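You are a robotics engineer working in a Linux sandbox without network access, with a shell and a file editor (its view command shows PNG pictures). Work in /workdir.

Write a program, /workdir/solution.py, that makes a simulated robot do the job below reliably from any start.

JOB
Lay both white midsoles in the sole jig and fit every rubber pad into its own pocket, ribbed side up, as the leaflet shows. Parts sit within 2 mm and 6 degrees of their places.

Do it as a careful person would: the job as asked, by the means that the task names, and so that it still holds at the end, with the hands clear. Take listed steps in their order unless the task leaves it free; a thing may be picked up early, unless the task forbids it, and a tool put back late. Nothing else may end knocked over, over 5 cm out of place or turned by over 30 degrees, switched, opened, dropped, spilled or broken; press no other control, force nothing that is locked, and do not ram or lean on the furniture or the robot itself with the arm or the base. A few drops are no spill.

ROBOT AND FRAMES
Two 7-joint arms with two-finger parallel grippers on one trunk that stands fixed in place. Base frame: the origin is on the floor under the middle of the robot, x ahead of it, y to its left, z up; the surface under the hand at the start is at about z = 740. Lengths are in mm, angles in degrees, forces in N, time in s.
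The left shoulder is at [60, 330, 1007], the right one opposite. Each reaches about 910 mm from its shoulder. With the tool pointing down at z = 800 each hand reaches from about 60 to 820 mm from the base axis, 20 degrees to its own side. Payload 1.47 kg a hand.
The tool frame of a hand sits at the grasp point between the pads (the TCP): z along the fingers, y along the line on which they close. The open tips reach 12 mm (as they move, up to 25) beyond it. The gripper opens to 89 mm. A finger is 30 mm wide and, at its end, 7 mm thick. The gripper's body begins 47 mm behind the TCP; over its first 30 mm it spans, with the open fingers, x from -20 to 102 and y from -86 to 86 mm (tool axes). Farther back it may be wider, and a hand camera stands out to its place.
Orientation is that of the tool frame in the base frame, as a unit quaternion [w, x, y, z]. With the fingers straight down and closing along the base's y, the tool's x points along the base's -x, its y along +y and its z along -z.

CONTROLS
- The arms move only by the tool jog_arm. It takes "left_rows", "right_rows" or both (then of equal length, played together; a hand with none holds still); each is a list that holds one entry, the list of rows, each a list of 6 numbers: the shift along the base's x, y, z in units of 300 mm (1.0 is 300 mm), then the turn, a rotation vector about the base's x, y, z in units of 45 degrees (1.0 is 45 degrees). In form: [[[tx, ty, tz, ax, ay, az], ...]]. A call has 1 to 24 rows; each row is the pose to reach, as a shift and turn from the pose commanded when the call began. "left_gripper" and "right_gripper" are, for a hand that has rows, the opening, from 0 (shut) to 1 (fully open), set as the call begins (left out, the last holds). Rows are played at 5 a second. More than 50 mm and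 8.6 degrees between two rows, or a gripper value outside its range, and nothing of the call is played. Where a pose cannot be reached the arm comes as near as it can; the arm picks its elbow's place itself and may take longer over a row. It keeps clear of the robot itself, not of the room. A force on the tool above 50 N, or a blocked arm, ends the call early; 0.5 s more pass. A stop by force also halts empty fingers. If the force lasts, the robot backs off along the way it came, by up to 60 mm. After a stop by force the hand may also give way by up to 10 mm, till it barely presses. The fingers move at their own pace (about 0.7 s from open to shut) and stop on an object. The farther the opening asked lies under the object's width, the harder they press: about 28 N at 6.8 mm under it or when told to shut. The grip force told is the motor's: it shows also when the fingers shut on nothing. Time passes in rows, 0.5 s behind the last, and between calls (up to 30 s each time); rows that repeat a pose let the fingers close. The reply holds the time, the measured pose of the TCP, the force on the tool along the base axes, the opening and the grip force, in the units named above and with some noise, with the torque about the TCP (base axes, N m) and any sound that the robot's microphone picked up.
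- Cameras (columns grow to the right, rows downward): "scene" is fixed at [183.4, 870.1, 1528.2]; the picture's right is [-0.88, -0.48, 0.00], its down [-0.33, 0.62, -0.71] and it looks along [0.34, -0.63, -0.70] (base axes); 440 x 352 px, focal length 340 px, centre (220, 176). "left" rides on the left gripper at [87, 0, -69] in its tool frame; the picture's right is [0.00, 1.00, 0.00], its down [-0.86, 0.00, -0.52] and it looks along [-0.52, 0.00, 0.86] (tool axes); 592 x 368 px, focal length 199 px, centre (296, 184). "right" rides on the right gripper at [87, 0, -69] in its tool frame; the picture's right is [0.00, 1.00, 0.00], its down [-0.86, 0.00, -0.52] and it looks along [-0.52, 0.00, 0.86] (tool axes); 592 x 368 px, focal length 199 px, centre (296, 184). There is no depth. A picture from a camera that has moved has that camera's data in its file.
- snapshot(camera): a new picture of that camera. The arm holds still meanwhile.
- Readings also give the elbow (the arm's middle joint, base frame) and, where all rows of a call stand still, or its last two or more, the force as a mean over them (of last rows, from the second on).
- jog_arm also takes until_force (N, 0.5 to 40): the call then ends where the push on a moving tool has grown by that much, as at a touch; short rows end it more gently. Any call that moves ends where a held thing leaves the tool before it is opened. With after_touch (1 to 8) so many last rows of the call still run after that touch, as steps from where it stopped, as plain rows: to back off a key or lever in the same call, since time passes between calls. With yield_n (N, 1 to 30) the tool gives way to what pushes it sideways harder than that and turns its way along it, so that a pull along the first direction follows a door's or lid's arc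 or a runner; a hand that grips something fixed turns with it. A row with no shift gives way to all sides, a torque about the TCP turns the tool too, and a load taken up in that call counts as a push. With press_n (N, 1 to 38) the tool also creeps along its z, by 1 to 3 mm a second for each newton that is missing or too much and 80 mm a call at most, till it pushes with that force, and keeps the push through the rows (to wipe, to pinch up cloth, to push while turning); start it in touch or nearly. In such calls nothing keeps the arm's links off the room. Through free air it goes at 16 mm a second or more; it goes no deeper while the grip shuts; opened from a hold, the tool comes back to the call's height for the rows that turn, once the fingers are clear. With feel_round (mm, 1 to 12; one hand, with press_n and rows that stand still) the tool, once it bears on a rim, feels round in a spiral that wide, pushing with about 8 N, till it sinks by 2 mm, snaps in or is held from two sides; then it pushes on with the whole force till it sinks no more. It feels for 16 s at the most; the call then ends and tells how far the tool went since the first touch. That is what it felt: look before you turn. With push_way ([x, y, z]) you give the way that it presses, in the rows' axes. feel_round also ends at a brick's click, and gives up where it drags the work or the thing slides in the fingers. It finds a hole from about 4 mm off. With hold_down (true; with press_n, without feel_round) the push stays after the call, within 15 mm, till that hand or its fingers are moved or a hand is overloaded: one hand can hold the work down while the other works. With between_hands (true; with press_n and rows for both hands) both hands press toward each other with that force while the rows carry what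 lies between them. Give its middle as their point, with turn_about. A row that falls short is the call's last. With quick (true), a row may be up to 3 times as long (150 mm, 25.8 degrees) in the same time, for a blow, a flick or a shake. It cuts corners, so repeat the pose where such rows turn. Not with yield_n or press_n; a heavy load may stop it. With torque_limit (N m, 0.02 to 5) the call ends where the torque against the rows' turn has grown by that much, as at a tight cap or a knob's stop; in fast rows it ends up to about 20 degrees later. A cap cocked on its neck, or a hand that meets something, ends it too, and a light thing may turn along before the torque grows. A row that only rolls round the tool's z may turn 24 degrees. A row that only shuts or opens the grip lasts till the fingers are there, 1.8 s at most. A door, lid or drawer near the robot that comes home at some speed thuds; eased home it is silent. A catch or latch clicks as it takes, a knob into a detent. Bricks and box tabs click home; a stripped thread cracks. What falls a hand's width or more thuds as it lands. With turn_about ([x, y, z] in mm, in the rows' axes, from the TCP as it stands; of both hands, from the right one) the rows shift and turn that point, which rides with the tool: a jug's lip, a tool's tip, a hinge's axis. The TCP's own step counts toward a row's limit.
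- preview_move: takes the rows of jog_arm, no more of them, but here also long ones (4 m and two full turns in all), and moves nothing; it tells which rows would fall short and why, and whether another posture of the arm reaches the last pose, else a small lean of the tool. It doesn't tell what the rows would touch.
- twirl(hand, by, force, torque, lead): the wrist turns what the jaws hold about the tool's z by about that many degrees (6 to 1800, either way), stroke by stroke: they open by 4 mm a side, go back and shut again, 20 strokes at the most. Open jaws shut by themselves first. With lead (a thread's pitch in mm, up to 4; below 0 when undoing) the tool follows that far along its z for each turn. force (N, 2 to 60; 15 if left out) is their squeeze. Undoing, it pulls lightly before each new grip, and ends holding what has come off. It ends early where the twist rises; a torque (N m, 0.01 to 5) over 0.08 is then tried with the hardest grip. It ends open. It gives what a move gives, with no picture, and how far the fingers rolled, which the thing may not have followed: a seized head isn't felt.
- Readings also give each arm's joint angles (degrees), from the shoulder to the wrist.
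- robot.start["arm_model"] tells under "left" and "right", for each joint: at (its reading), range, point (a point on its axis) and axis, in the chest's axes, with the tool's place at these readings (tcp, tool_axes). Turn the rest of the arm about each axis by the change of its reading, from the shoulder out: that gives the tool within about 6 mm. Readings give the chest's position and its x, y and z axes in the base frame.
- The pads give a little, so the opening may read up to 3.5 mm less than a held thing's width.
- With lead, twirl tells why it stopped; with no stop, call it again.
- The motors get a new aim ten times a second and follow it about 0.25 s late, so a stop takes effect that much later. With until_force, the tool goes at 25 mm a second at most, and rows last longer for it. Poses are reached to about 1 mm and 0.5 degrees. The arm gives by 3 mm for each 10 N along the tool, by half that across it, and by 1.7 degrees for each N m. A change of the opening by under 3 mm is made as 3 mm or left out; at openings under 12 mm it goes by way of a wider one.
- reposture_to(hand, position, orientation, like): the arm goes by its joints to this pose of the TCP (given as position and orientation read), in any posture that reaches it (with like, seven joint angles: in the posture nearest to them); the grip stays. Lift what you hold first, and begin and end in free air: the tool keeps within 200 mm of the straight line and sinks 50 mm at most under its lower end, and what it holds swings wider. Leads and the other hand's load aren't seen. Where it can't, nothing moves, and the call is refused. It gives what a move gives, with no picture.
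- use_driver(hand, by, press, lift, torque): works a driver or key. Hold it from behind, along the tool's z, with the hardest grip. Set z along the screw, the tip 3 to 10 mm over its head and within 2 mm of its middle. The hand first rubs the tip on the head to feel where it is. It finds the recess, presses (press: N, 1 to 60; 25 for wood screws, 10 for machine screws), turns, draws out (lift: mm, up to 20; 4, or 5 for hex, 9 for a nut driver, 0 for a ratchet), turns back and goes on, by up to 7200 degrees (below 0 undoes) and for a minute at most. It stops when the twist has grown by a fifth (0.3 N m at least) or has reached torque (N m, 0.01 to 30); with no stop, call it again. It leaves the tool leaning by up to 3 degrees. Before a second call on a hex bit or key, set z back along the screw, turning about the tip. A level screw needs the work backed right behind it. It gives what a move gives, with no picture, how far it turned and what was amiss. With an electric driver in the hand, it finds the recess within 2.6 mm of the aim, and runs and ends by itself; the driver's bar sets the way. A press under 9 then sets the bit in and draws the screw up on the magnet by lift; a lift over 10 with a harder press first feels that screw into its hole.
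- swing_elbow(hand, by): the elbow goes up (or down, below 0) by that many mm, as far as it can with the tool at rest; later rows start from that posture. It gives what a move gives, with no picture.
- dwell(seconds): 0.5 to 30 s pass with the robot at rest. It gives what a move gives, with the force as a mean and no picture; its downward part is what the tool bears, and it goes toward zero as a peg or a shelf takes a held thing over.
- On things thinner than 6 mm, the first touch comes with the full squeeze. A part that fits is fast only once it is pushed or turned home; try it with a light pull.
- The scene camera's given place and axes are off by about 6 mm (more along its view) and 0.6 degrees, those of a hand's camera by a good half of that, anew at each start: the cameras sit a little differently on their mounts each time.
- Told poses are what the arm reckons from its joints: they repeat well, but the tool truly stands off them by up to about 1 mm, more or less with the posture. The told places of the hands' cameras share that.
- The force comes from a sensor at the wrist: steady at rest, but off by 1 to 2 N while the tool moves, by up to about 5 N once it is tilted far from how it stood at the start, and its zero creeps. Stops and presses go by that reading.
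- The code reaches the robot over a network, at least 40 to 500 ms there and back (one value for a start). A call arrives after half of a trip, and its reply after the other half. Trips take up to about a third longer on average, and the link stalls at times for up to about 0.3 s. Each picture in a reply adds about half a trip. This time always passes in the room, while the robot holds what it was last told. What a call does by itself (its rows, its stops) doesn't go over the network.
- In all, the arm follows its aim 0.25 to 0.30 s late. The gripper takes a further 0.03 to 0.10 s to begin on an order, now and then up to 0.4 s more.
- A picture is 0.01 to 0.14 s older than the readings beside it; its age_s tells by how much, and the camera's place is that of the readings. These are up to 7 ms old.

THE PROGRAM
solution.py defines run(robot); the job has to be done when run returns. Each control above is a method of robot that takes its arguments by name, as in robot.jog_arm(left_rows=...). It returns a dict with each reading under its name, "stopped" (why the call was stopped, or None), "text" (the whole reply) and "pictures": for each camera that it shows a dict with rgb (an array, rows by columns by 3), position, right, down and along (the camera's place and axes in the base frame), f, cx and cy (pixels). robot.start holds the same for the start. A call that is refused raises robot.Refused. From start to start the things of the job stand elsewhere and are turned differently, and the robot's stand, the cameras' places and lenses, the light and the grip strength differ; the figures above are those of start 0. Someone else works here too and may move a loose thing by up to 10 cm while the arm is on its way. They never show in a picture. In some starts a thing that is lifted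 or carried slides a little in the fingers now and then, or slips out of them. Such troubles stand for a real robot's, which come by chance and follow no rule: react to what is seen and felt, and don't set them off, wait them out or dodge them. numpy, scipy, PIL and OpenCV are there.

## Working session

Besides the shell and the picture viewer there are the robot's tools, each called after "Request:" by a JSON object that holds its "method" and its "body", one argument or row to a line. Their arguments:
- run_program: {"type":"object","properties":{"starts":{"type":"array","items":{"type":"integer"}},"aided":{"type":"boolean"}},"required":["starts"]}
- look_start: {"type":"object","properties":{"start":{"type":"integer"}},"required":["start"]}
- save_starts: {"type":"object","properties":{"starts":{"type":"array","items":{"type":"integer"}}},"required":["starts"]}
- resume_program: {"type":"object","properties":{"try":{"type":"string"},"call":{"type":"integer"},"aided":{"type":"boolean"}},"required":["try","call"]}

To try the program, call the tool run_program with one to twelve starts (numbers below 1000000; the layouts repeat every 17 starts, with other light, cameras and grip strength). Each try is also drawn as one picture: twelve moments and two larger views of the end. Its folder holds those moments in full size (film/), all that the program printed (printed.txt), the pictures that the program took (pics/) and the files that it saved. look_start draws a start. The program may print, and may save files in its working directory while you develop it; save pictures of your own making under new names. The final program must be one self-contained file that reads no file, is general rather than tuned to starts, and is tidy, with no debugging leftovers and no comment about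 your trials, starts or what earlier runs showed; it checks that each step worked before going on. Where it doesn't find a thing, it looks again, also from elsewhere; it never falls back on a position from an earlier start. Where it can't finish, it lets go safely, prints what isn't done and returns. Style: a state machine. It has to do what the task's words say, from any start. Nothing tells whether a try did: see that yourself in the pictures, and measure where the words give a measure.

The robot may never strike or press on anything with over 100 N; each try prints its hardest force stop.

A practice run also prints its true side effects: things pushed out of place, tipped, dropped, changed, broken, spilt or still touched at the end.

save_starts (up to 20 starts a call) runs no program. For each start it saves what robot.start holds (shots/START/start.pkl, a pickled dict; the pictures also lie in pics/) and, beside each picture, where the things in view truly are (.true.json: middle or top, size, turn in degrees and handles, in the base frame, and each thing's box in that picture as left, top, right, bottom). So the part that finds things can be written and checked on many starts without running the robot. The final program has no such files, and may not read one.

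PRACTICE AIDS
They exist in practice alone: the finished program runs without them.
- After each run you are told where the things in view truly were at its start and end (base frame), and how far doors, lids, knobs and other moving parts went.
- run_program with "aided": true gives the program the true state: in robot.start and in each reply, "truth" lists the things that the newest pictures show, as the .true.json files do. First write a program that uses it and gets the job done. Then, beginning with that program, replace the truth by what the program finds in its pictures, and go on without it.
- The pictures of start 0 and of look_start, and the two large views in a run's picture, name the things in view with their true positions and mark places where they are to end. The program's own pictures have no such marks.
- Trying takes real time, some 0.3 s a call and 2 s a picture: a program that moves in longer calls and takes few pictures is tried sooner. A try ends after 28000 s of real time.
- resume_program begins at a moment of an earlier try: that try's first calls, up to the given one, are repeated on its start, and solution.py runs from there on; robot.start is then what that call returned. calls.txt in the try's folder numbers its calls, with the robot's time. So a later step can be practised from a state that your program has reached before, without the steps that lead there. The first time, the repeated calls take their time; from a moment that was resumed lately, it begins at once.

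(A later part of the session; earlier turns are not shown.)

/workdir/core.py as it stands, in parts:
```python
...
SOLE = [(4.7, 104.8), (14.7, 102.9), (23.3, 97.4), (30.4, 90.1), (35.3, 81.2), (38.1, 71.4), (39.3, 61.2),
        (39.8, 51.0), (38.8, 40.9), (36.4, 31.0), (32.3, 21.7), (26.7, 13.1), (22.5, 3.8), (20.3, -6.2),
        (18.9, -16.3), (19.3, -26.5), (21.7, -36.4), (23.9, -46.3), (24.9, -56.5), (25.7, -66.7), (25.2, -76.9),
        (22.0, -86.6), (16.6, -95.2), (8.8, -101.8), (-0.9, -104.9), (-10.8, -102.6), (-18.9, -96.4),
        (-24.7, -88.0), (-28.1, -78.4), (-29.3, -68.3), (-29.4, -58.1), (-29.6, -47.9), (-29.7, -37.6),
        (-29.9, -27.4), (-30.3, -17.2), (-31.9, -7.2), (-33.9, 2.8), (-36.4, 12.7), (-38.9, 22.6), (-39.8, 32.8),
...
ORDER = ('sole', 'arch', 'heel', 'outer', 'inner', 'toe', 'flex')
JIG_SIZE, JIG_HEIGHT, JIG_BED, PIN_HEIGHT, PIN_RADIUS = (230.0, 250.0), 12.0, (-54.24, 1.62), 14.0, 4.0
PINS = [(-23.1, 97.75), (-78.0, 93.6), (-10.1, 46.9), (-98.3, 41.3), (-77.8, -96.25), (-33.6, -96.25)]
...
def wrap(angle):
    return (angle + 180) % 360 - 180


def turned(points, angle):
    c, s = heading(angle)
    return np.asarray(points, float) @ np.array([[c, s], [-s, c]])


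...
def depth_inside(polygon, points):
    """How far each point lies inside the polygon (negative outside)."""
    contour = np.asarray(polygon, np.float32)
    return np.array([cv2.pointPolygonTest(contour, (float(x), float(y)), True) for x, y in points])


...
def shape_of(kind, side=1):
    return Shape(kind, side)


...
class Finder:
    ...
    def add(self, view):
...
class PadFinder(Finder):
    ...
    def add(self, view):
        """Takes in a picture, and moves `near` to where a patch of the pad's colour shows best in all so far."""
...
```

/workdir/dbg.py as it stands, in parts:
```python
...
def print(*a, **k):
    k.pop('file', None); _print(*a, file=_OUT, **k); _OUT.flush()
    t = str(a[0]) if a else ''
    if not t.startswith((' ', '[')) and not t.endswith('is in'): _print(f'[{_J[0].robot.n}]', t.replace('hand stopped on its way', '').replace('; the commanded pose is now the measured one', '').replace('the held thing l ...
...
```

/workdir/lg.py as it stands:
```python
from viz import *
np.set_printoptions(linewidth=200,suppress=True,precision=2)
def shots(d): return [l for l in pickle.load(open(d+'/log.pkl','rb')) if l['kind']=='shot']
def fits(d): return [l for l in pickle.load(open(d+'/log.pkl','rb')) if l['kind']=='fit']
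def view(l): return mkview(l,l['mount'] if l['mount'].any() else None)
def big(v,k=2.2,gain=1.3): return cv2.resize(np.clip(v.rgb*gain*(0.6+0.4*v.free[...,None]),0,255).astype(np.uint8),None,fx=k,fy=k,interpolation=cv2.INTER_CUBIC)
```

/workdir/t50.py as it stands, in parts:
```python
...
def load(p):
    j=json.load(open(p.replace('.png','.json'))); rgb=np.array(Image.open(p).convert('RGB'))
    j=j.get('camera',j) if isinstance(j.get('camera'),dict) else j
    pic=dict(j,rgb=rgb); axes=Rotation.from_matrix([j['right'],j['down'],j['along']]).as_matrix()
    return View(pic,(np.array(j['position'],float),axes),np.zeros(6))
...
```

View /workdir/m1.png

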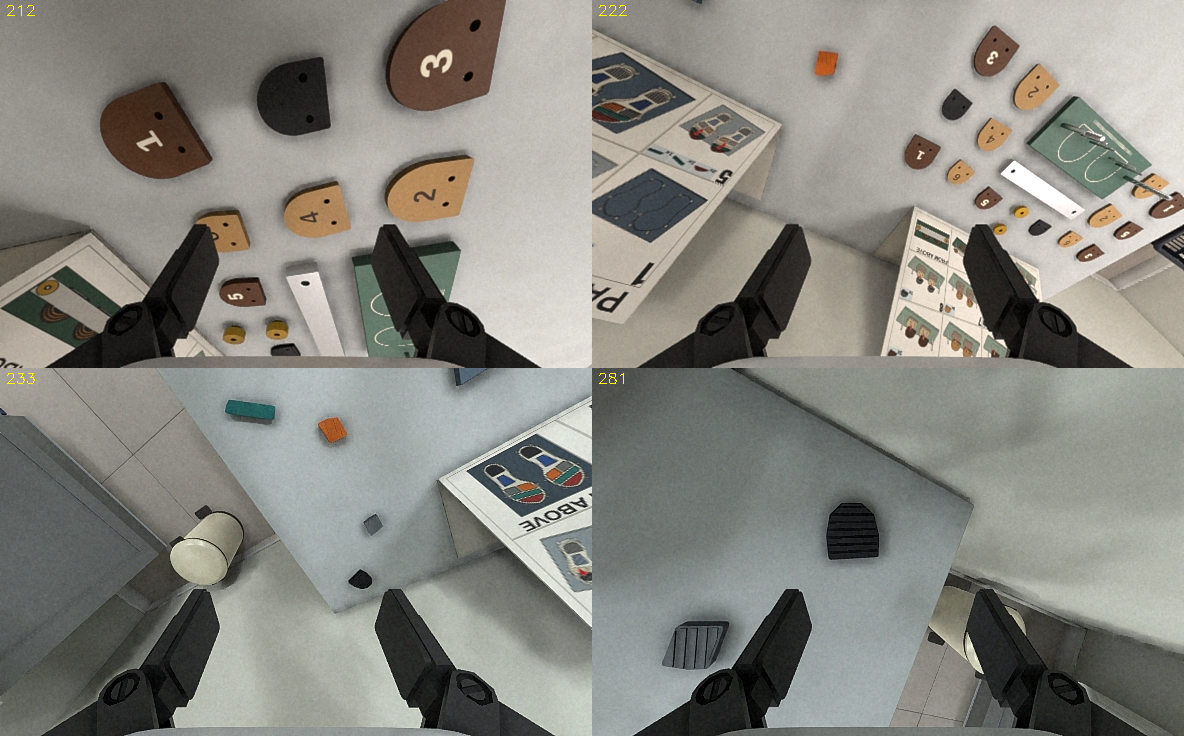

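Request:
{"method": "run_program", "body": {
  "starts": [2036,2037,2038,2039,2040,2041,2042,2043]
}}

```text
start 2036: the program ran to its end; ended at 936 s after 455 calls; force stops 0; side effects: none; picture: runs/040_start2036/film.png
truly, at the start (base frame, mm): sole jig middle [640.0, 10.0, 753.0], turned -90.0 degrees; midsole middle [546.0, 212.0, 749.0], turned -84.0 degrees; heel pad middle [769.0, 383.0, 745.0], turned -51.0 degrees; arch plate middle [580.0, 338.0, 745.0], turned 75.0 degrees; inner ball pad middle [903.0, -229.0, 745.0], turned -131.0 degrees; outer ball pad middle [476.0, 5.0, 745.0], turned 94.0 degrees; flex pad middle [734.0, -290.0, 745.0], turned 22.0 degrees; toe pad middle [582.0, 429.0, 745.0], turned -134.0 degrees; midsole middle [611.0, -184.0, 749.0], turned -87.0 degrees; heel pad middle [847.0, -368.0, 745.0], turned -169.0 degrees; arch plate middle [559.0, -268.0, 745.0], turned -67.0 degrees; inner ball pad middle [891.0, 371.0, 745.0], turned -25.0 degrees; outer ball pad middle [437.0, -357.0, 745.0], turned 147.0 degrees; flex pad middle [503.0, 353.0, 745.0], turned 118.0 degrees; toe pad middle [574.0, -346.0, 745.0], turned -153.0 degrees
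truly, at the end (base frame, mm): sole jig middle [640.0, 10.0, 753.0], turned -90.0 degrees; midsole middle [643.0, 64.0, 761.0], turned -90.0 degrees; heel pad middle [567.0, 66.0, 770.0], turned -90.0 degrees; arch plate middle [624.0, 70.0, 770.0], turned -90.0 degrees; inner ball pad middle [681.0, 46.0, 770.0], turned -91.0 degrees; outer ball pad middle [672.0, 83.0, 770.0], turned -91.0 degrees; flex pad middle [704.0, 65.0, 770.0], turned -90.0 degrees; toe pad middle [728.0, 63.0, 770.0], turned -91.0 degrees; midsole middle [641.0, -44.0, 761.0], turned -90.0 degrees; heel pad middle [565.0, -46.0, 770.0], turned -90.0 degrees; arch plate middle [621.0, -50.0, 770.0], turned -90.0 degrees; inner ball pad middle [678.0, -26.0, 770.0], turned -90.0 degrees; outer ball pad middle [669.0, -63.0, 770.0], turned -89.0 degrees; flex pad middle [701.0, -44.0, 770.0], turned -90.0 degrees; toe pad middle [725.0, -43.0, 770.0], turned -89.0 degrees
sole -1 is in
sole +1 is in
arch +1 is in
arch -1 is in
heel -1 is in
heel +1 is in
outer +1 is in
outer -1 is in
inner +1 is in
inner -1 is in
carry: the left hand stopped on its way (stopped in row 10 (left hand): the held thing left the tool; the commanded pose is now the measured one)
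toe +1 is in
toe -1 is in
flex +1 is in
flex -1 is in
All parts are in their places.

start 2037: the program ran to its end; ended at 778 s after 405 calls; force stops 0; side effects: none; picture: runs/040_start2037/film.png
truly, at the start (base frame, mm): sole jig middle [590.0, 60.0, 753.0], turned -90.0 degrees; midsole middle [607.0, 269.0, 749.0], turned -89.0 degrees; heel pad middle [571.0, 476.0, 745.0], turned 179.0 degrees; arch plate middle [878.0, 301.0, 745.0], turned -31.0 degrees; inner ball pad middle [674.0, -223.0, 745.0], turned -81.0 degrees; outer ball pad middle [582.0, 409.0, 745.0], turned 29.0 degrees; flex pad middle [570.0, -296.0, 745.0], turned 11.0 degrees; toe pad middle [321.0, 209.0, 745.0], turned 101.0 degrees; midsole middle [599.0, -138.0, 749.0], turned -93.0 degrees; heel pad middle [461.0, -343.0, 745.0], turned 93.0 degrees; arch plate middle [506.0, -236.0, 745.0], turned -89.0 degrees; inner ball pad middle [484.0, 362.0, 745.0], turned 119.0 degrees; outer ball pad middle [449.0, -160.0, 745.0], turned -37.0 degrees; flex pad middle [872.0, 370.0, 745.0], turned -20.0 degrees; toe pad middle [329.0, -25.0, 745.0], turned 131.0 degrees
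truly, at the end (base frame, mm): sole jig middle [590.0, 60.0, 753.0], turned -90.0 degrees; midsole middle [593.0, 114.0, 761.0], turned -90.0 degrees; heel pad middle [517.0, 115.0, 770.0], turned -90.0 degrees; arch plate middle [574.0, 119.0, 770.0], turned -90.0 degrees; inner ball pad middle [631.0, 96.0, 770.0], turned -90.0 degrees; outer ball pad middle [622.0, 133.0, 770.0], turned -90.0 degrees; flex pad middle [654.0, 114.0, 770.0], turned -90.0 degrees; toe pad middle [678.0, 114.0, 770.0], turned -90.0 degrees; midsole middle [591.0, 6.0, 761.0], turned -90.0 degrees; heel pad middle [515.0, 4.0, 770.0], turned -90.0 degrees; arch plate middle [571.0, 0.0, 770.0], turned -90.0 degrees; inner ball pad middle [628.0, 24.0, 770.0], turned -90.0 degrees; outer ball pad middle [619.0, -13.0, 770.0], turned -89.0 degrees; flex pad middle [652.0, 5.0, 770.0], turned -90.0 degrees; toe pad middle [675.0, 7.0, 770.0], turned -89.0 degrees
sole -1 is in
sole +1 is in
arch +1 is in
arch -1 is in
heel -1 is in
heel +1 is in
outer +1 is in
outer -1 is in
inner +1 is in
inner -1 is in
toe +1 is in
toe -1 is in
flex +1 is in
flex -1 is in
All parts are in their places.

start 2038: the program ran to its end; ended at 905 s after 452 calls; force stops 0; side effects: none; picture: runs/040_start2038/film.png
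truly, at the start (base frame, mm): sole jig middle [590.0, 60.0, 753.0], turned -90.0 degrees; midsole middle [557.0, 248.0, 749.0], turned -95.0 degrees; heel pad middle [648.0, 354.0, 745.0], turned 38.0 degrees; arch plate middle [342.0, 341.0, 745.0], turned 69.0 degrees; inner ball pad middle [599.0, -240.0, 745.0], turned -62.0 degrees; outer ball pad middle [665.0, 456.0, 745.0], turned 64.0 degrees; flex pad middle [649.0, -315.0, 745.0], turned 14.0 degrees; toe pad middle [514.0, 357.0, 745.0], turned 40.0 degrees; midsole middle [598.0, -136.0, 749.0], turned -82.0 degrees; heel pad middle [805.0, -278.0, 745.0], turned -45.0 degrees; arch plate middle [503.0, -228.0, 745.0], turned -75.0 degrees; inner ball pad middle [720.0, 392.0, 745.0], turned -152.0 degrees; outer ball pad middle [459.0, -326.0, 745.0], turned 24.0 degrees; flex pad middle [540.0, 438.0, 745.0], turned 91.0 degrees; toe pad middle [358.0, -15.0, 745.0], turned -8.0 degrees; leaflet middle [840.0, 104.0, 873.0], turned -94.0 degrees
truly, at the end (base frame, mm): sole jig middle [590.0, 60.0, 753.0], turned -90.0 degrees; midsole middle [593.0, 114.0, 761.0], turned -90.0 degrees; heel pad middle [518.0, 116.0, 770.0], turned -90.0 degrees; arch plate middle [574.0, 120.0, 770.0], turned -90.0 degrees; inner ball pad middle [631.0, 96.0, 770.0], turned -90.0 degrees; outer ball pad middle [622.0, 133.0, 770.0], turned -90.0 degrees; flex pad middle [654.0, 115.0, 770.0], turned -90.0 degrees; toe pad middle [678.0, 113.0, 770.0], turned -90.0 degrees; midsole middle [593.0, 6.0, 761.0], turned -91.0 degrees; heel pad middle [517.0, 5.0, 770.0], turned -90.0 degrees; arch plate middle [573.0, 1.0, 770.0], turned -90.0 degrees; inner ball pad middle [630.0, 23.0, 770.0], turned -91.0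 degrees; outer ball pad middle [621.0, -14.0, 770.0], turned -89.0 degrees; flex pad middle [654.0, 5.0, 770.0], turned -90.0 degrees; toe pad middle [677.0, 5.0, 770.0], turned -90.0 degrees; leaflet middle [840.0, 104.0, 873.0], turned -94.0 degrees
sole +1 is in
sole -1 is in
locate: no arch where one was expected
arch -1 is in
arch +1 is in
heel +1 is in
heel -1 is in
carry: the right hand stopped on its way (stopped in row 15 (right hand): the held thing left the tool; the commanded pose is now the measured one)
outer -1 is in
outer +1 is in
inner -1 is in
inner +1 is in
toe -1 is in
toe +1 is in
carry: the left hand stopped on its way (stopped in row 14 (left hand): the held thing left the tool; the commanded pose is now the measured one)
flex -1 is in
flex +1 is in
All parts are in their places.

start 2039: the program ran to its end; ended at 839 s after 449 calls; force stops 0; side effects: none; picture: runs/040_start2039/film.png
truly, at the start (base frame, mm): sole jig middle [590.0, 60.0, 753.0], turned -90.0 degrees; midsole middle [580.0, 253.0, 749.0], turned -92.0 degrees; heel pad middle [588.0, 436.0, 745.0], turned 133.0 degrees; arch plate middle [481.0, 372.0, 745.0], turned 122.0 degrees; inner ball pad middle [682.0, -243.0, 745.0], turned 102.0 degrees; outer ball pad middle [439.0, 268.0, 745.0], turned 82.0 degrees; flex pad middle [500.0, -269.0, 745.0], turned 41.0 degrees; toe pad middle [810.0, 387.0, 745.0], turned 11.0 degrees; midsole middle [616.0, -120.0, 749.0], turned -94.0 degrees; heel pad middle [387.0, -153.0, 745.0], turned 69.0 degrees; arch plate middle [392.0, -221.0, 745.0], turned -115.0 degrees; inner ball pad middle [709.0, 389.0, 745.0], turned 86.0 degrees; outer ball pad middle [756.0, -270.0, 745.0], turned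 23.0 degrees; flex pad middle [379.0, 484.0, 745.0], turned -146.0 degrees; toe pad middle [843.0, -177.0, 745.0], turned 172.0 degrees
truly, at the end (base frame, mm): sole jig middle [590.0, 60.0, 753.0], turned -90.0 degrees; midsole middle [593.0, 114.0, 761.0], turned -90.0 degrees; heel pad middle [518.0, 116.0, 770.0], turned -90.0 degrees; arch plate middle [575.0, 119.0, 770.0], turned -89.0 degrees; inner ball pad middle [631.0, 96.0, 770.0], turned -90.0 degrees; outer ball pad middle [622.0, 134.0, 770.0], turned -91.0 degrees; flex pad middle [654.0, 115.0, 770.0], turned -90.0 degrees; toe pad middle [678.0, 114.0, 770.0], turned -90.0 degrees; midsole middle [593.0, 5.0, 761.0], turned -90.0 degrees; heel pad middle [517.0, 3.0, 770.0], turned -89.0 degrees; arch plate middle [574.0, 0.0, 770.0], turned -90.0 degrees; inner ball pad middle [630.0, 23.0, 770.0], turned -90.0 degrees; outer ball pad middle [622.0, -14.0, 770.0], turned -89.0 degrees; flex pad middle [654.0, 5.0, 770.0], turned -90.0 degrees; toe pad middle [678.0, 6.0, 770.0], turned -90.0 degrees
sole -1 is in
sole +1 is in
grip: the arch is not between the fingers as it should be
locate: no arch where one was expected
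arch +1 is in
arch -1 is in
heel -1 is in
heel +1 is in
outer +1 is in
outer -1 is in
inner +1 is in
inner -1 is in
toe +1 is in
toe -1 is in
flex +1 is in
flex -1 is in
All parts are in their places.

start 2040: the program ran to its end; ended at 774 s after 425 calls; force stops 0; side effects: none; picture: runs/040_start2040/film.png
truly, at the start (base frame, mm): sole jig middle [590.0, 160.0, 753.0], turned -90.0 degrees; midsole middle [596.0, 399.0, 749.0], turned -91.0 degrees; heel pad middle [743.0, 335.0, 745.0], turned 177.0 degrees; arch plate middle [451.0, 467.0, 745.0], turned -98.0 degrees; inner ball pad middle [855.0, -191.0, 745.0], turned -113.0 degrees; outer ball pad middle [522.0, 590.0, 745.0], turned 97.0 degrees; flex pad middle [681.0, -231.0, 745.0], turned 11.0 degrees; toe pad middle [536.0, 523.0, 745.0], turned -37.0 degrees; midsole middle [615.0, -32.0, 749.0], turned -97.0 degrees; heel pad middle [706.0, -142.0, 745.0], turned -112.0 degrees; arch plate middle [457.0, -59.0, 745.0], turned -91.0 degrees; inner ball pad middle [750.0, 405.0, 745.0], turned 122.0 degrees; outer ball pad middle [778.0, -110.0, 745.0], turned 101.0 degrees; flex pad middle [322.0, 522.0, 745.0], turned 160.0 degrees; toe pad middle [485.0, -160.0, 745.0], turned 137.0 degrees
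truly, at the end (base frame, mm): sole jig middle [590.0, 160.0, 753.0], turned -90.0 degrees; midsole middle [591.0, 214.0, 761.0], turned -90.0 degrees; heel pad middle [515.0, 216.0, 770.0], turned -90.0 degrees; arch plate middle [572.0, 219.0, 770.0], turned -90.0 degrees; inner ball pad middle [629.0, 196.0, 770.0], turned -91.0 degrees; outer ball pad middle [621.0, 232.0, 770.0], turned -89.0 degrees; flex pad middle [652.0, 213.0, 770.0], turned -90.0 degrees; toe pad middle [676.0, 213.0, 770.0], turned -90.0 degrees; midsole middle [593.0, 106.0, 761.0], turned -90.0 degrees; heel pad middle [518.0, 104.0, 770.0], turned -90.0 degrees; arch plate middle [574.0, 99.0, 770.0], turned -90.0 degrees; inner ball pad middle [631.0, 124.0, 770.0], turned -89.0 degrees; outer ball pad middle [622.0, 86.0, 770.0], turned -89.0 degrees; flex pad middle [654.0, 105.0, 770.0], turned -90.0 degrees; toe pad middle [678.0, 106.0, 770.0], turned -89.0 degrees
sole -1 is in
sole +1 is in
arch +1 is in
arch -1 is in
heel -1 is in
heel +1 is in
outer +1 is in
outer -1 is in
inner +1 is in
inner -1 is in
toe +1 is in
toe -1 is in
aim: the flex has slid in the fingers
flex +1 is in
flex -1 is in
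All parts are in their places.

start 2041: the program ran to its end; ended at 797 s after 401 calls; force stops 0; side effects: none; picture: runs/040_start2041/film.png
truly, at the start (base frame, mm): sole jig middle [590.0, 10.0, 753.0], turned -90.0 degrees; midsole middle [562.0, 200.0, 749.0], turned -79.0 degrees; heel pad middle [715.0, 206.0, 745.0], turned -13.0 degrees; arch plate middle [702.0, 308.0, 745.0], turned 170.0 degrees; inner ball pad middle [619.0, -333.0, 745.0], turned -120.0 degrees; outer ball pad middle [597.0, 344.0, 745.0], turned 62.0 degrees; flex pad middle [704.0, -361.0, 745.0], turned 23.0 degrees; toe pad middle [363.0, 187.0, 745.0], turned 69.0 degrees; midsole middle [611.0, -176.0, 749.0], turned -95.0 degrees; heel pad middle [765.0, -276.0, 745.0], turned 96.0 degrees; arch plate middle [550.0, -283.0, 745.0], turned -58.0 degrees; inner ball pad middle [442.0, 354.0, 745.0], turned -91.0 degrees; outer ball pad middle [755.0, -11.0, 745.0], turned 160.0 degrees; flex pad middle [768.0, 319.0, 745.0], turned -79.0 degrees; toe pad middle [889.0, -348.0, 745.0], turned 83.0 degrees; leaflet middle [889.0, 10.0, 873.0], turned -90.0 degrees
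truly, at the end (base frame, mm): sole jig middle [590.0, 10.0, 753.0], turned -90.0 degrees; midsole middle [591.0, 64.0, 761.0], turned -90.0 degrees; heel pad middle [515.0, 65.0, 770.0], turned -90.0 degrees; arch plate middle [572.0, 69.0, 770.0], turned -90.0 degrees; inner ball pad middle [629.0, 46.0, 770.0], turned -91.0 degrees; outer ball pad middle [620.0, 83.0, 770.0], turned -92.0 degrees; flex pad middle [651.0, 64.0, 770.0], turned -91.0 degrees; toe pad middle [675.0, 63.0, 770.0], turned -90.0 degrees; midsole middle [593.0, -45.0, 761.0], turned -90.0 degrees; heel pad middle [517.0, -48.0, 770.0], turned -90.0 degrees; arch plate middle [574.0, -51.0, 770.0], turned -90.0 degrees; inner ball pad middle [631.0, -27.0, 770.0], turned -90.0 degrees; outer ball pad middle [621.0, -64.0, 770.0], turned -89.0 degrees; flex pad middle [654.0, -46.0, 770.0], turned -90.0 degrees; toe pad middle [677.0, -44.0, 770.0], turned -89.0 degrees; leaflet middle [889.0, 10.0, 873.0], turned -90.0 degrees
sole -1 is in
sole +1 is in
arch +1 is in
arch -1 is in
heel -1 is in
heel +1 is in
outer +1 is in
outer -1 is in
inner +1 is in
inner -1 is in
toe +1 is in
toe -1 is in
flex +1 is in
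flex -1 is in
All parts are in their places.

start 2042: the program ran to its end; ended at 1101 s after 499 calls; force stops 0; side effects: none; picture: runs/040_start2042/film.png
truly, at the start (base frame, mm): sole jig middle [590.0, 110.0, 753.0], turned -90.0 degrees; midsole middle [590.0, 302.0, 749.0], turned -93.0 degrees; heel pad middle [636.0, 399.0, 745.0], turned 22.0 degrees; arch plate middle [522.0, 514.0, 745.0], turned -96.0 degrees; inner ball pad middle [380.0, 127.0, 745.0], turned 28.0 degrees; outer ball pad middle [743.0, 338.0, 745.0], turned -128.0 degrees; flex pad middle [563.0, -281.0, 745.0], turned -7.0 degrees; toe pad middle [600.0, 543.0, 745.0], turned 37.0 degrees; midsole middle [478.0, -93.0, 749.0], turned -89.0 degrees; heel pad middle [409.0, -247.0, 745.0], turned -34.0 degrees; arch plate middle [635.0, -132.0, 745.0], turned -57.0 degrees; inner ball pad middle [750.0, 424.0, 745.0], turned 42.0 degrees; outer ball pad middle [757.0, -161.0, 745.0], turned 38.0 degrees; flex pad middle [327.0, 282.0, 745.0], turned 147.0 degrees; toe pad middle [893.0, -174.0, 745.0], turned -143.0 degrees
truly, at the end (base frame, mm): sole jig middle [590.0, 110.0, 753.0], turned -90.0 degrees; midsole middle [593.0, 164.0, 761.0], turned -90.0 degrees; heel pad middle [517.0, 167.0, 770.0], turned -90.0 degrees; arch plate middle [574.0, 170.0, 770.0], turned -90.0 degrees; inner ball pad middle [630.0, 146.0, 770.0], turned -90.0 degrees; outer ball pad middle [622.0, 183.0, 770.0], turned -90.0 degrees; flex pad middle [654.0, 164.0, 770.0], turned -90.0 degrees; toe pad middle [678.0, 164.0, 770.0], turned -90.0 degrees; midsole middle [593.0, 56.0, 761.0], turned -90.0 degrees; heel pad middle [518.0, 54.0, 770.0],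 turned -90.0 degrees; arch plate middle [575.0, 51.0, 770.0], turned -90.0 degrees; inner ball pad middle [631.0, 73.0, 770.0], turned -90.0 degrees; outer ball pad middle [623.0, 37.0, 770.0], turned -90.0 degrees; flex pad middle [654.0, 55.0, 770.0], turned -90.0 degrees; toe pad middle [678.0, 57.0, 770.0], turned -89.0 degrees
sole +1 is in
sole -1 is in
arch -1 is in
arch +1 is in
carry: the left hand stopped on its way (stopped in row 13 (left hand): the held thing left the tool; the commanded pose is now the measured one)
heel +1 is in
heel -1 is in
outer -1 is in
outer +1 is in
inner -1 is in
inner +1 is in
toe +1 is in
carry: the right hand stopped on its way (stopped in row 3 (right hand): the held thing left the tool; the commanded pose is now the measured one)
toe -1 is in
flex +1 is in
approach: the flex is no longer where it was
locate: no flex where one was expected
carry: the right hand stopped on its way (stopped in row 7 (right hand): the held thing left the tool; the commanded pose is now the measured one)
flex -1 is in
All parts are in their places.

start 2043: the program ran to its end; ended at 970 s after 451 calls; force stops 0; side effects: none; picture: runs/040_start2043/film.png
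truly, at the start (base frame, mm): sole jig middle [590.0, 160.0, 753.0], turned -90.0 degrees; midsole middle [608.0, 340.0, 749.0], turned -94.0 degrees; heel pad middle [595.0, 474.0, 745.0], turned 156.0 degrees; arch plate middle [489.0, 475.0, 745.0], turned 17.0 degrees; inner ball pad middle [812.0, -92.0, 745.0], turned 128.0 degrees; outer ball pad middle [355.0, 389.0, 745.0], turned 25.0 degrees; flex pad middle [710.0, -132.0, 745.0], turned 2.0 degrees; toe pad middle [613.0, 601.0, 745.0], turned 69.0 degrees; midsole middle [497.0, -30.0, 749.0], turned -86.0 degrees; heel pad middle [713.0, -208.0, 745.0], turned -59.0 degrees; arch plate middle [494.0, -136.0, 745.0], turned -95.0 degrees; inner ball pad middle [448.0, 589.0, 745.0], turned -67.0 degrees; outer ball pad middle [425.0, -147.0, 745.0], turned 134.0 degrees; flex pad middle [785.0, 516.0, 745.0], turned 152.0 degrees; toe pad middle [608.0, -170.0, 745.0], turned -93.0 degrees
truly, at the end (base frame, mm): sole jig middle [590.0, 160.0, 753.0], turned -90.0 degrees; midsole middle [592.0, 214.0, 761.0], turned -90.0 degrees; heel pad middle [516.0, 216.0, 770.0], turned -90.0 degrees; arch plate middle [573.0, 220.0, 770.0], turned -90.0 degrees; inner ball pad middle [630.0, 196.0, 770.0], turned -90.0 degrees; outer ball pad middle [621.0, 233.0, 770.0], turned -91.0 degrees; flex pad middle [653.0, 214.0, 770.0], turned -90.0 degrees; toe pad middle [677.0, 213.0, 770.0], turned -90.0 degrees; midsole middle [593.0, 106.0, 761.0], turned -90.0 degrees; heel pad middle [518.0, 104.0, 770.0], turned -91.0 degrees; arch plate middle [574.0, 101.0, 770.0], turned -90.0 degrees; inner ball pad middle [631.0, 124.0, 770.0], turned -90.0 degrees; outer ball pad middle [622.0, 87.0, 770.0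], turned -90.0 degrees; flex pad middle [654.0, 105.0, 770.0], turned -89.0 degrees; toe pad middle [678.0, 107.0, 770.0], turned -90.0 degrees
sole +1 is in
sole -1 is in
arch -1 is in
arch +1 is in
heel +1 is in
heel -1 is in
outer -1 is in
outer +1 is in
inner -1 is in
grip: the inner is not between the fingers as it should be
locate: no inner where one was expected
inner +1 is in
toe -1 is in
toe +1 is in
flex -1 is in
flex +1 is in
All parts are in their places.
```

```bash
cd /workdir && cat t59.py; cat t56.py; cat > t62.py <<'E'
from core import *
S=np.add(SOLE,JIG_BED)
for p in PINS: print(p, round(-depth_inside(S,[p])[0]-PIN_RADIUS,2))
ok=[]
for dx,dy,a in product(np.arange(-3,3.01,.1),np.arange(-4,4.01,.1),np.arange(-2,2.01,.2)):
    P=turned(np.subtract(PINS,np.add(JIG_BED,(dx,dy))),-a)
    if (-depth_inside(SOLE,P)).min()>=PIN_RADIUS: ok.append((dx,dy,a))
ok=np.array(ok); print(ok.min(0),ok.max(0),np.linalg.norm(ok[:,:2],axis=1).max())
E
python t62.py; grep -h "truth midsole" runs/035_*/full.txt | head -12
```

```text
from lg import *
import sys
for d in sys.argv[1:]:
    last={}; o=[]
    for l in shots('runs/'+d):
        for t in l['truth'] or []:
            if t['name']=='midsole' and t['centre'][2]==761 and l['load'] is None or (t['name']=='midsole' and t['centre'][2]==761 and l['thing'][0]!='sole'):
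                k=int(t['centre'][1]>l['jig'][1]); v=tuple(t['centre'][:2])
                if last.get(k)!=v: o.append(f"{k}:{l['call']} {l['state']} {l['thing'][0]} {v}"); last[k]=v
    print(d,o)
from lg import *
import glob,sys
rows={}
for d in sorted(sum([glob.glob(f'runs/{p}*') for p in sys.argv[1:]],[])):
    L=[l for l in shots(d) if l['state']=='inspect']
    if not L: continue
    T={}
    for l in L:
        for t in l['truth']: T[t['name'],tuple(np.round(np.array(t['centre'][:2])/8))]=t
    T=list(T.values()); j=[t for t in T if t['name']=='sole jig'][0]; J=flat_place(j['centre'],740,j['yaw']); n=0; o=[]
    for side in SIDES:
        seat=shifted(J,shape_of('sole',side).seat,12)
        s=min((t for t in T if t['name']=='midsole'),key=lambda t:np.linalg.norm(np.array(t['centre'][:2])-seat[:2]))
        off=turned(np.array(s['centre'][:2])-seat[:2],-J[3])*(side,1); o.append((*off,wrap(s['yaw']-J[3])*side)); rows.setdefault('sole',[]).append(o[-1])
        S=flat_place(s['centre'],752,s['yaw'])
        for k in PADS:
            ps=shifted(S,shape_of(k,side).seat,13)
            p=min((t for t in T if t['name'].startswith(k) and 'lift' not in t['name']),key=lambda t:np.linalg.norm(np.array(t['centre'][:2])-ps[:2]))
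            off=turned(np.array(p['centre'][:2])-ps[:2],-S[3])*(side,1); rows.setdefault(k,[]).append((*off,wrap(p['yaw']-S[3])*side,p['centre'][2],p['tilt'])); n+=np.linalg.norm(off)<3
    print(d[5:],n,np.round(o,1).tolist())
for k,v in rows.items(): v=np.array(v); print(k,'mean',v.mean(0),'min',v.min(0),'max',v.max(0))
print(j)
(-23.1, 97.75) 0.73
(-78.0, 93.6) -0.15
(-10.1, 46.9) 0.88
(-98.3, 41.3) 0.26
(-77.8, -96.25) 0.67
(-33.6, -96.25) 0.84
[-0.3 -1.3 -0.6] [0.9 0.4 0.2] 1.360147050873543
     truth midsole off [0.2, 0.0, 0.0] tilt 0 z [740.0, 758.0]
     truth midsole off [-0.5, -0.1, -0.6] tilt 0 z [785.0, 804.0]
     truth midsole off [2.2, 130.0, 12.0] tilt 0 z [752.0, 770.0]
     truth midsole off [-0.1, 0.0, 0.0] tilt 0 z [740.0, 758.0]
     truth midsole off [-0.5, -0.1, -0.1] tilt 0 z [785.0, 804.0]
     truth midsole off [-1.1, -183.0, 12.0] tilt 0 z [752.0, 770.0]
     truth midsole off [-0.2, 0.4, 0.5] tilt 0 z [740.0, 758.0]
     truth midsole off [-0.5, 0.4, 0.4] tilt 0 z [785.0, 804.0]
     truth midsole off [42.8, 131.4, 12.5] tilt 0 z [752.0, 770.0]
     truth midsole off [0.3, 0.1, 0.5] tilt 0 z [740.0, 758.0]
     truth midsole off [0.4, 1.0, -0.1] tilt 0 z [785.0, 803.0]
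     truth midsole off [64.3, -162.9, 12.5] tilt 0 z [752.0, 770.0]
```

```bash
cd /workdir && python t56.py 035 037 2>&1 | cut -c1-220; grep -h "choose table" runs/035_*/full.txt | cut -c1-110 | head -16; python t59.py 035_start107 035_start109 035_start113 035_start106 | cut -c1-700
```

```text
035_start106 12 [[0.2, 1.4, 0.0], [0.2, 1.4, -0.0]]
035_start107 12 [[0.2, 1.4, 0.0], [0.2, 0.4, -0.0]]
035_start108 12 [[-1.8, 1.3, -1.0], [0.8, -0.2, 1.0]]
035_start109 12 [[0.2, 1.4, 0.0], [0.2, -0.6, -0.0]]
035_start110 12 [[1.1, 0.5, 1.0], [0.3, 2.3, -0.0]]
035_start111 12 [[0.2, 1.4, 0.0], [0.2, 1.4, -0.0]]
035_start112 12 [[0.2, 0.4, 0.0], [-0.8, 1.4, -1.0]]
035_start113 12 [[0.2, 1.4, 0.0], [0.2, -0.6, -0.0]]
035_start114 12 [[1.2, 0.4, 0.0], [0.2, 2.4, -0.0]]
035_start115 12 [[-0.8, 1.4, 0.0], [-0.8, 1.4, -0.0]]
035_start116 12 [[-0.8, 1.4, 0.0], [0.2, 1.4, -0.0]]
037_start117 12 [[0.2, 1.4, 0.0], [-1.8, 1.4, -1.0]]
037_start118 12 [[0.2, 1.4, 0.0], [-1.8, 2.4, -1.0]]
037_start119 12 [[0.2, 1.4, -1.0], [0.2, 1.4, -0.0]]
sole mean [-0.03  1.14 -0.11] min [-1.77 -0.62 -1.  ] max [1.24 2.38 1.  ]
arch mean [  0.22  -0.27   0.04 770.     0.  ] min [ -0.28  -1.14  -1.   770.     0.  ] max [  1.08   0.96   1.   770.     0.  ]
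heel mean [  0.13  -0.51   0.11 770.     0.  ] min [ -0.95  -1.29  -0.   770.     0.  ] max [  1.08   0.73   1.   770.     0.  ]
outer mean [  0.04  -0.35  -0.46 770.     0.  ] min [ -0.81  -1.41  -1.   770.     0.  ] max [  1.2   -0.07  -0.   770.     0.  ]
inner mean [  0.11  -0.16  -0.18 770.     0.  ] min [ -0.76  -1.07  -1.   770.     0.  ] max [  1.24   1.15  -0.   770.     0.  ]
toe mean [  0.57   1.03  -0.29 770.     0.  ] min [ -0.56  -0.34  -1.   770.     0.  ] max [  1.91   1.68   1.   770.     0.  ]
flex mean [  0.1    0.39   0.04 770.     0.  ] min [ -0.8   -0.45  -1.   770.     0.  ] max [  1.58   0.85   1.   770.     0.  ]
{'name': 'sole jig', 'centre': [590.0, 160.0, 753.0], 'size': [230.0, 250.0, 26.0], 'yaw': -90.0, 'tilt': 0, 'foot_top_z': [740.0, 766.0]}
[50 t=114] choose table 739.97 jig [590.5, -40.0, 740.0, 269.8] leaflet [760.0, -14.0, 740.0, -98.5] [('sole',
[51 t=104] choose table 739.54 jig [589.2, -40.5, 739.5, 270.2] leaflet [791.0, 0.0, 739.5, -89.5] [('sole', 1
[56 t=124] choose table 740.17 jig [626.6, 129.1, 740.2, 185.5] leaflet [798.5, 118.5, 740.2, -88.0] [('sole',
[52 t=103] choose table 740.19 jig [590.4, 9.8, 740.2, 269.7] leaflet [786.0, 23.0, 740.2, -94.0] [('sole', 1.
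[94 t=196] choose table 740.19 jig [535.4, 13.4, 740.2, 269.6] leaflet [786.0, 21.5, 740.2, -92.5] [('sole', 1
[45 t=104] choose table 741.07 jig [640.6, 60.0, 741.1, 269.8] leaflet [823.0, 154.0, 740.0, -93.0] []
[83 t=196] choose table 740.37 jig [541.4, 79.7, 740.4, 268.3] leaflet [827.5, 158.5, 740.4, -93.0] [('sole', 
[47 t=100] choose table 740.47 jig [591.0, -41.0, 740.5, 270.2] leaflet [774.0, 26.0, 740.5, -88.0] [('sole', 
[173 t=338] choose table 740.47 jig [591.4, -40.5, 740.5, 270.3] leaflet [774.0, 26.0, 740.5, -88.0] [('heel',
[50 t=102] choose table 739.62 jig [590.6, 60.4, 739.6, 270.2] leaflet [794.0, 58.5, 739.6, -89.5] [('sole', 1
[50 t=103] choose table 740.16 jig [590.3, -40.4, 740.2, 269.8] leaflet [792.5, -40.0, 740.2, -90.5] [('sole',
[185 t=343] choose table 740.16 jig [590.4, -40.0, 740.2, 269.9] leaflet [792.5, -41.5, 740.2, -90.0] [('heel'
[50 t=98] choose table 739.71 jig [589.7, 10.0, 739.7, 270.3] leaflet [761.5, 3.0, 739.7, -95.0] [('sole', 1.0
[101 t=207] choose table 739.71 jig [574.0, 35.8, 739.7, 270.0] leaflet [761.5, 1.5, 739.7, -95.0] [('sole', 1
[51 t=108] choose table 740.06 jig [640.4, 9.5, 740.1, 270.1] leaflet [815.5, 35.5, 740.1, -82.0] [('sole', 1.
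[47 t=97] choose table 739.77 jig [589.7, 60.5, 739.8, 270.1] leaflet [767.5, 12.5, 739.8, -92.0] [('sole', 1.
035_start107 ['0:76 check sole (592.0, -95.0)', '1:98 check sole (592.0, 14.0)', '0:138 check arch (593.0, -94.0)', '1:262 check inner (593.0, 14.0)', '0:393 check flex (592.0, -94.0)']
035_start109 ['1:119 check sole (537.0, 68.0)', '0:141 check sole (536.0, -39.0)', '0:403 check inner (537.0, -40.0)', '0:492 check flex (535.0, -40.0)']
035_start113 ['0:75 check sole (592.0, -94.0)', '1:97 check sole (593.0, 15.0)', '1:120 check arch (593.0, 14.0)', '0:159 check heel (593.0, -94.0)', '0:428 check flex (591.0, -94.0)']
035_start106 ['0:75 check sole (592.0, -94.0)', '1:97 check sole (593.0, 14.0)', '0:197 check heel (593.0, -94.0)']
```

```bash
cd /workdir && cat lg.py; cat > t63.py <<'E'
import pickle,glob,numpy as np,collections,sys
from core import *
np.set_printoptions(precision=2,suppress=True,linewidth=200)
R=collections.defaultdict(list)
for d in sorted(sum([glob.glob(f'runs/{p}_*/log.pkl') for p in sys.argv[1:]],[])):
    L=pickle.load(open(d,'rb')); S=[l for l in L if l['kind']=='shot']; last=None
    for l in L:
        if l['kind']=='fit' and l['who']=='refit_sole' and l['fit'][1]>0.6:
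            sh=S[l['shot']]; J=sh['jig']; p=l['fit'][0]; loc=turned(p[:2]-J[:2],-J[3]); side=1 if loc[0]<0 else -1
            off=np.r_[(loc-shape_of('sole',side).seat)*(side,1),wrap(p[3]-J[3])*side]
            if l['state']=='aim' and l['part']!='sole': last=(l['part'],side,off); R['before',l['part']].append(off)
            elif l['state']=='check' and last and last[:2]==(l['part'],side): R['move',l['part']].append(off-last[2]); last=None
            elif l['state']=='check' and l['part']=='sole': R['before','sole'].append(off)
            elif l['state']=='inspect': R['before','end'].append(off)
for w in ('before','move'):
    for k in (*ORDER,'end'):
        v=np.array(R[w,k])
        if len(v): print(w,k,len(v),'mean',v.mean(0),'sd',v.std(0),'min',v.min(0),'max',v.max(0))
E
python t63.py 030 031 032 035 037
```

```text
from viz import *
np.set_printoptions(linewidth=200,suppress=True,precision=2)
def shots(d): return [l for l in pickle.load(open(d+'/log.pkl','rb')) if l['kind']=='shot']
def fits(d): return [l for l in pickle.load(open(d+'/log.pkl','rb')) if l['kind']=='fit']
def view(l): return mkview(l,l['mount'] if l['mount'].any() else None)
def big(v,k=2.2,gain=1.3): return cv2.resize(np.clip(v.rgb*gain*(0.6+0.4*v.free[...,None]),0,255).astype(np.uint8),None,fx=k,fy=k,interpolation=cv2.INTER_CUBIC)
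before sole 46 mean [ 0.09  0.34 -0.04] sd [0.43 0.37 0.22] min [-0.7  -0.67 -0.44] max [1.24 1.11 0.68]
before arch 46 mean [ 0.25 -0.06 -0.07] sd [0.78 0.71 0.34] min [-1.67 -1.31 -0.84] max [2.23 1.72 1.21]
before heel 46 mean [ 0.21 -0.25 -0.04] sd [0.85 0.83 0.34] min [-1.98 -2.03 -0.9 ] max [2.59 2.08 1.19]
before outer 45 mean [ 0.36  0.44 -0.01] sd [0.73 0.86 0.38] min [-2.23 -1.38 -0.75] max [1.87 2.73 1.37]
before inner 44 mean [0.22 0.4  0.04] sd [0.73 0.77 0.36] min [-2.3  -1.97 -0.7 ] max [1.4  1.92 0.96]
before toe 43 mean [0.49 0.87 0.04] sd [0.81 1.01 0.45] min [-1.92 -2.98 -1.07] max [2.88 2.33 1.38]
before flex 43 mean [0.17 0.85 0.01] sd [0.81 0.99 0.44] min [-2.01 -2.04 -1.07] max [1.49 2.71 0.93]
before end 308 mean [-0.01  0.52 -0.04] sd [0.67 0.88 0.39] min [-1.82 -1.54 -0.87] max [1.16 2.15 0.93]
move arch 46 mean [-0.06  0.23  0.01] sd [0.31 0.35 0.11] min [-0.99 -0.53 -0.31] max [0.44 0.88 0.31]
move heel 45 mean [-0.02  0.23  0.02] sd [0.31 0.35 0.17] min [-0.87 -0.55 -0.45] max [0.81 1.11 0.45]
move outer 45 mean [-0.    0.07  0.06] sd [0.33 0.41 0.15] min [-1.16 -0.89 -0.25] max [0.73 0.99 0.54]
move inner 44 mean [-0.12  0.15 -0.03] sd [0.29 0.37 0.19] min [-0.73 -0.63 -0.69] max [0.44 1.02 0.32]
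move toe 43 mean [ 0.    0.02 -0.04] sd [0.32 0.52 0.19] min [-1.12 -1.93 -0.9 ] max [0.53 1.05 0.4 ]
move flex 43 mean [ 0.01  0.06 -0.02] sd [0.42 0.66 0.25] min [-1.26 -1.97 -0.52] max [0.95 1.06 0.97]
```

```bash
cd /workdir && for r in 035_start113 035_start109; do echo $r; awk '/approach flex/{f=1} f' runs/$r/full.txt | grep -v "STOPTEXT\|locate\|choose" | cut -c1-170 | head -44; done
```

```text
035_start113
[362 t=675] approach flex 1 at [657.1, -422.6, 740.2, 9.1, 0.0, -0.0] right line 104 w 16.3 flip 0 pitch 0 depth 3.3 -> 1 [653.9, 13.2, 765.2, 270.1, 0.0, 0.0]
     fit approach q 1.0 n 208 mis 0.02 d [-0.1, -0.1, -0.0, -0.1, -0.0, 0.0]
[365 t=684] grip 
     touch [656.4, -421.7, 765.6] f [0.3, 0.6, 0.6] w 28.5 
     truth flex pad off [-0.1, 0.6, -0.2] tilt 1 z [740.0, 751.0]
     fit fit_held q 1.0 n 79 mis 0.04 d [-0.5, -0.1, 0.0, -0.0, 0.0, -0.0]
[370 t=691] carry 
      swing_elbow [14.1, 30.6, -28.1, 94.1, 16.2, 59.6, 138.6] 694.9
[375 t=704] aim 
     truth flex pad off [-0.3, 0.2, -0.2] tilt 1 z [785.0, 796.0]
     fit fit_held q 0.92 n 79 mis 0.15 d [0.1, 0.0, 0.0, -0.0, 0.0, -0.0]
     fit refit_sole q 0.96 n 135 mis 0.07 d [0.4, 0.7, 0.0, 0.5, -0.0, 0.0]
[376 t=704] insert want [654.72, 14.09, 796.63] tilt 0 w 15.7
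     touch [655.1, 14.4, 800.2] f [-0.1, 0.3, 0.8] w 15.7 
[378 t=707] check 
     touch [655.1, 14.0, 799.3] f [0.3, 0.5, 0.9] w 0.0 
     truth flex pad off [-3.1, 436.6, 24.8] tilt 0 z [765.0, 775.0]
     fit refit_sole q 0.97 n 117 mis 0.06 d [0.2, -0.0, 0.0, 0.0, -0.0, 0.0]
     fit shows_seated q 0.94 n 201 mis 0.1 d [-0.2, 0.2, -0.0, 0.2, -0.0, 0.0]
flex +1 is in
[390 t=729] approach flex -1 at [702.2, 222.8, 740.2, -115.2, 0.0, 0.0] left line -104 w 16.3 flip 0 pitch 0 depth 8.0 -> None [560.0, 140.4, 740.2, -126.5, 0.0, 0.0]
     fit approach q 0.9 n 208 mis 0.12 d [-0.2, -0.4, -0.0, 0.1, -0.0, -0.0]
[393 t=741] grip 
     touch [702.3, 222.4, 764.9] f [-0.4, 0.2, 1.2] w 28.8 
[397 t=748] carry 
[399 t=751] lay_down 
     touch [560.4, 140.2, 783.6] f [-0.4, -0.1, 0.3] w 16.0 NONE
     touch [560.4, 140.1, 767.0] f [-0.3, 0.0, 0.6] w 16.0 
[405 t=764] approach flex -1 at [559.7, 140.3, 740.2, -126.4, 0.0, -0.0] right line -104 w 16.3 flip 180 pitch 0 depth 3.3 -> -1 [654.7, -94.5, 765.2, 270.4, 0.0, 0.0]
      swing_elbow [-5.0, 24.7, 22.3, 104.9, -11.5, 52.7, -118.4] 767.5
     fit approach q 1.0 n 208 mis 0.04 d [1.8, 0.3, -0.0, 0.5, 0.0, 0.0]
[411 t=778] grip 
     touch [561.1, 140.7, 765.5] f [0.5, 0.3, 0.6] w 28.8 
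     truth flex pad off [-0.5, -0.6, -0.2] tilt 0 z [740.0, 750.0]
     fit fit_held q 0.93 n 80 mis 0.1 d [0.4, 0.3, 0.0, -0.0, -0.0, -0.0]
[416 t=785] carry 
[418 t=790] aim 
     truth flex pad off [-0.9, -0.3, -0.7] tilt 0 z [785.0, 796.0]
     fit fit_held q 0.98 n 81 mis 0.09 d [0.1, 0.1, 0.0, -0.0, -0.0, -0.0]
     fit refit_sole q 0.93 n 121 mis 0.09 d [0.3, -0.0, 0.0, -0.0, 0.0, 0.0]
[419 t=790] insert want [655.2, -95.14, 797.34] tilt 0 w 16.0
     touch [655.4, -95.3, 799.9] f [0.3, 0.6, 0.8] w 16.0 
[421 t=793] check 
     touch [656.1, -95.0, 799.4] f [0.5, 0.5, 1.2] w 0.0 
035_start109
[471 t=921] approach flex -1 at [392.8, 235.3, 740.2, 18.7, -0.0, 0.0] right line -104 w 16.3 flip 180 pitch 0 depth 3.3 -> -1 [597.6, -40.7, 765.2, 269.5, 0.0, 0.0]
     fit approach q 1.0 n 208 mis 0.02 d [0.3, 0.3, -0.0, 0.0, 0.0, 0.0]
[475 t=931] grip 
     touch [392.8, 235.6, 765.4] f [-0.7, -0.9, 0.7] w 28.9 
     truth flex pad off [-0.1, 0.4, -0.2] tilt 0 z [740.0, 750.0]
     fit fit_held q 1.0 n 81 mis 0.04 d [-0.2, 0.1, -0.0, -0.0, -0.0, -0.0]
[480 t=938] carry 
[482 t=944] aim 
     truth flex pad off [-0.5, -0.5, 0.3] tilt 0 z [785.0, 796.0]
     fit fit_held q 0.81 n 81 mis 0.23 d [-0.0, -0.1, -0.0, 0.0, 0.0, 0.0]
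     fit refit_sole q 0.9 n 121 mis 0.13 d [0.5, 0.4, -0.0, 0.0, 0.0, 0.0]
[483 t=944] insert want [598.28, -40.87, 796.68] tilt 0 w 16.0
     touch [598.8, -40.9, 800.2] f [-0.6, -1.1, 0.7] w 16.0 
[485 t=947] check 
     touch [598.8, -40.4, 799.4] f [-0.6, -0.8, 1.0] w 0.0 
     truth flex pad off [202.9, -275.6, 24.8] tilt 0 z [765.0, 775.0]
     fit refit_sole q 0.95 n 88 mis 0.08 d [-1.8, -0.0, 0.0, 0.3, -0.0, 0.0]
     fit shows_seated q 0.93 n 200 mis 0.11 d [-0.1, 0.3, -0.0, -0.3, 0.0, 0.0]
flex -1 is in
[494 t=961] approach flex 1 at [674.3, -285.8, 740.2, 20.7, 0.0, -0.0] right line 104 w 16.3 flip 0 pitch 0 depth 3.3 -> 1 [598.2, 68.1, 765.2, 269.9, 0.0, 0.0]
     fit approach q 1.0 n 208 mis 0.02 d [-0.9, 0.2, -0.0, 0.0, -0.0, 0.0]
[497 t=970] grip 
     touch [672.1, -285.7, 765.4] f [-0.3, -0.9, 0.5] w 28.9 
     truth flex pad off [0.7, 0.6, -0.2] tilt 1 z [740.0, 750.0]
     fit fit_held q 0.99 n 78 mis 0.06 d [-0.2, 0.0, 0.0, -0.1, -0.0, -0.0]
[502 t=977] carry 
      swing_elbow [25.8, 32.4, -27.1, 91.3, 16.2, 60.2, 139.8] 980.8
[507 t=990] aim 
     truth flex pad off [-1.0, -0.4, -0.2] tilt 1 z [786.0, 796.0]
     fit fit_held q 0.88 n 78 mis 0.19 d [0.1, -0.1, 0.0, -0.0, -0.0, -0.0]
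     fit refit_sole q 0.97 n 133 mis 0.06 d [0.1, 0.2, 0.0, 0.0, -0.0, 0.0]
[508 t=990] insert want [598.54, 68.53, 797.14] tilt 0 w 15.6
     touch [599.4, 68.2, 801.0] f [-1.0, -0.4, 0.3] w 15.6 
[510 t=993] check 
     touch [598.6, 68.7, 799.5] f [-0.8, -0.7, 1.0] w 0.0 
     truth flex pad off [-77.3, 245.6, 24.8] tilt 0 z [765.0, 775.0]
     fit refit_sole q 0.97 n 119 mis 0.05 d [0.2, 0.0, 0.0, -0.0, -0.0, 0.0]
     fit shows_seated q 0.96 n 208 mis 0.06 d [-0.3, 0.3, -0.0, 0.2, -0.0, 0.0]
flex +1 is in
[517 t=1003] inspect 
     fit refit_sole q 0.98 n 114 mis 0.05 d [-0.2, -0.6, 0.0, 0.0, -0.0, 0.0]
     fit refit_sole q 0.98 n 118 mis 0.05 d [0.1, 0.0, 0.0, -0.0, -0.0, 0.0]
     fit shows_seated q 1.0 n 171 mis 0.01 d [0.0, 0.3, 0.0, -0.2, -0.0, 0.0]
     fit refit_sole q 0.98 n 117 mis 0.05 d [0.0, 0.0, 0.0, -0.0, -0.0, 0.0]
```

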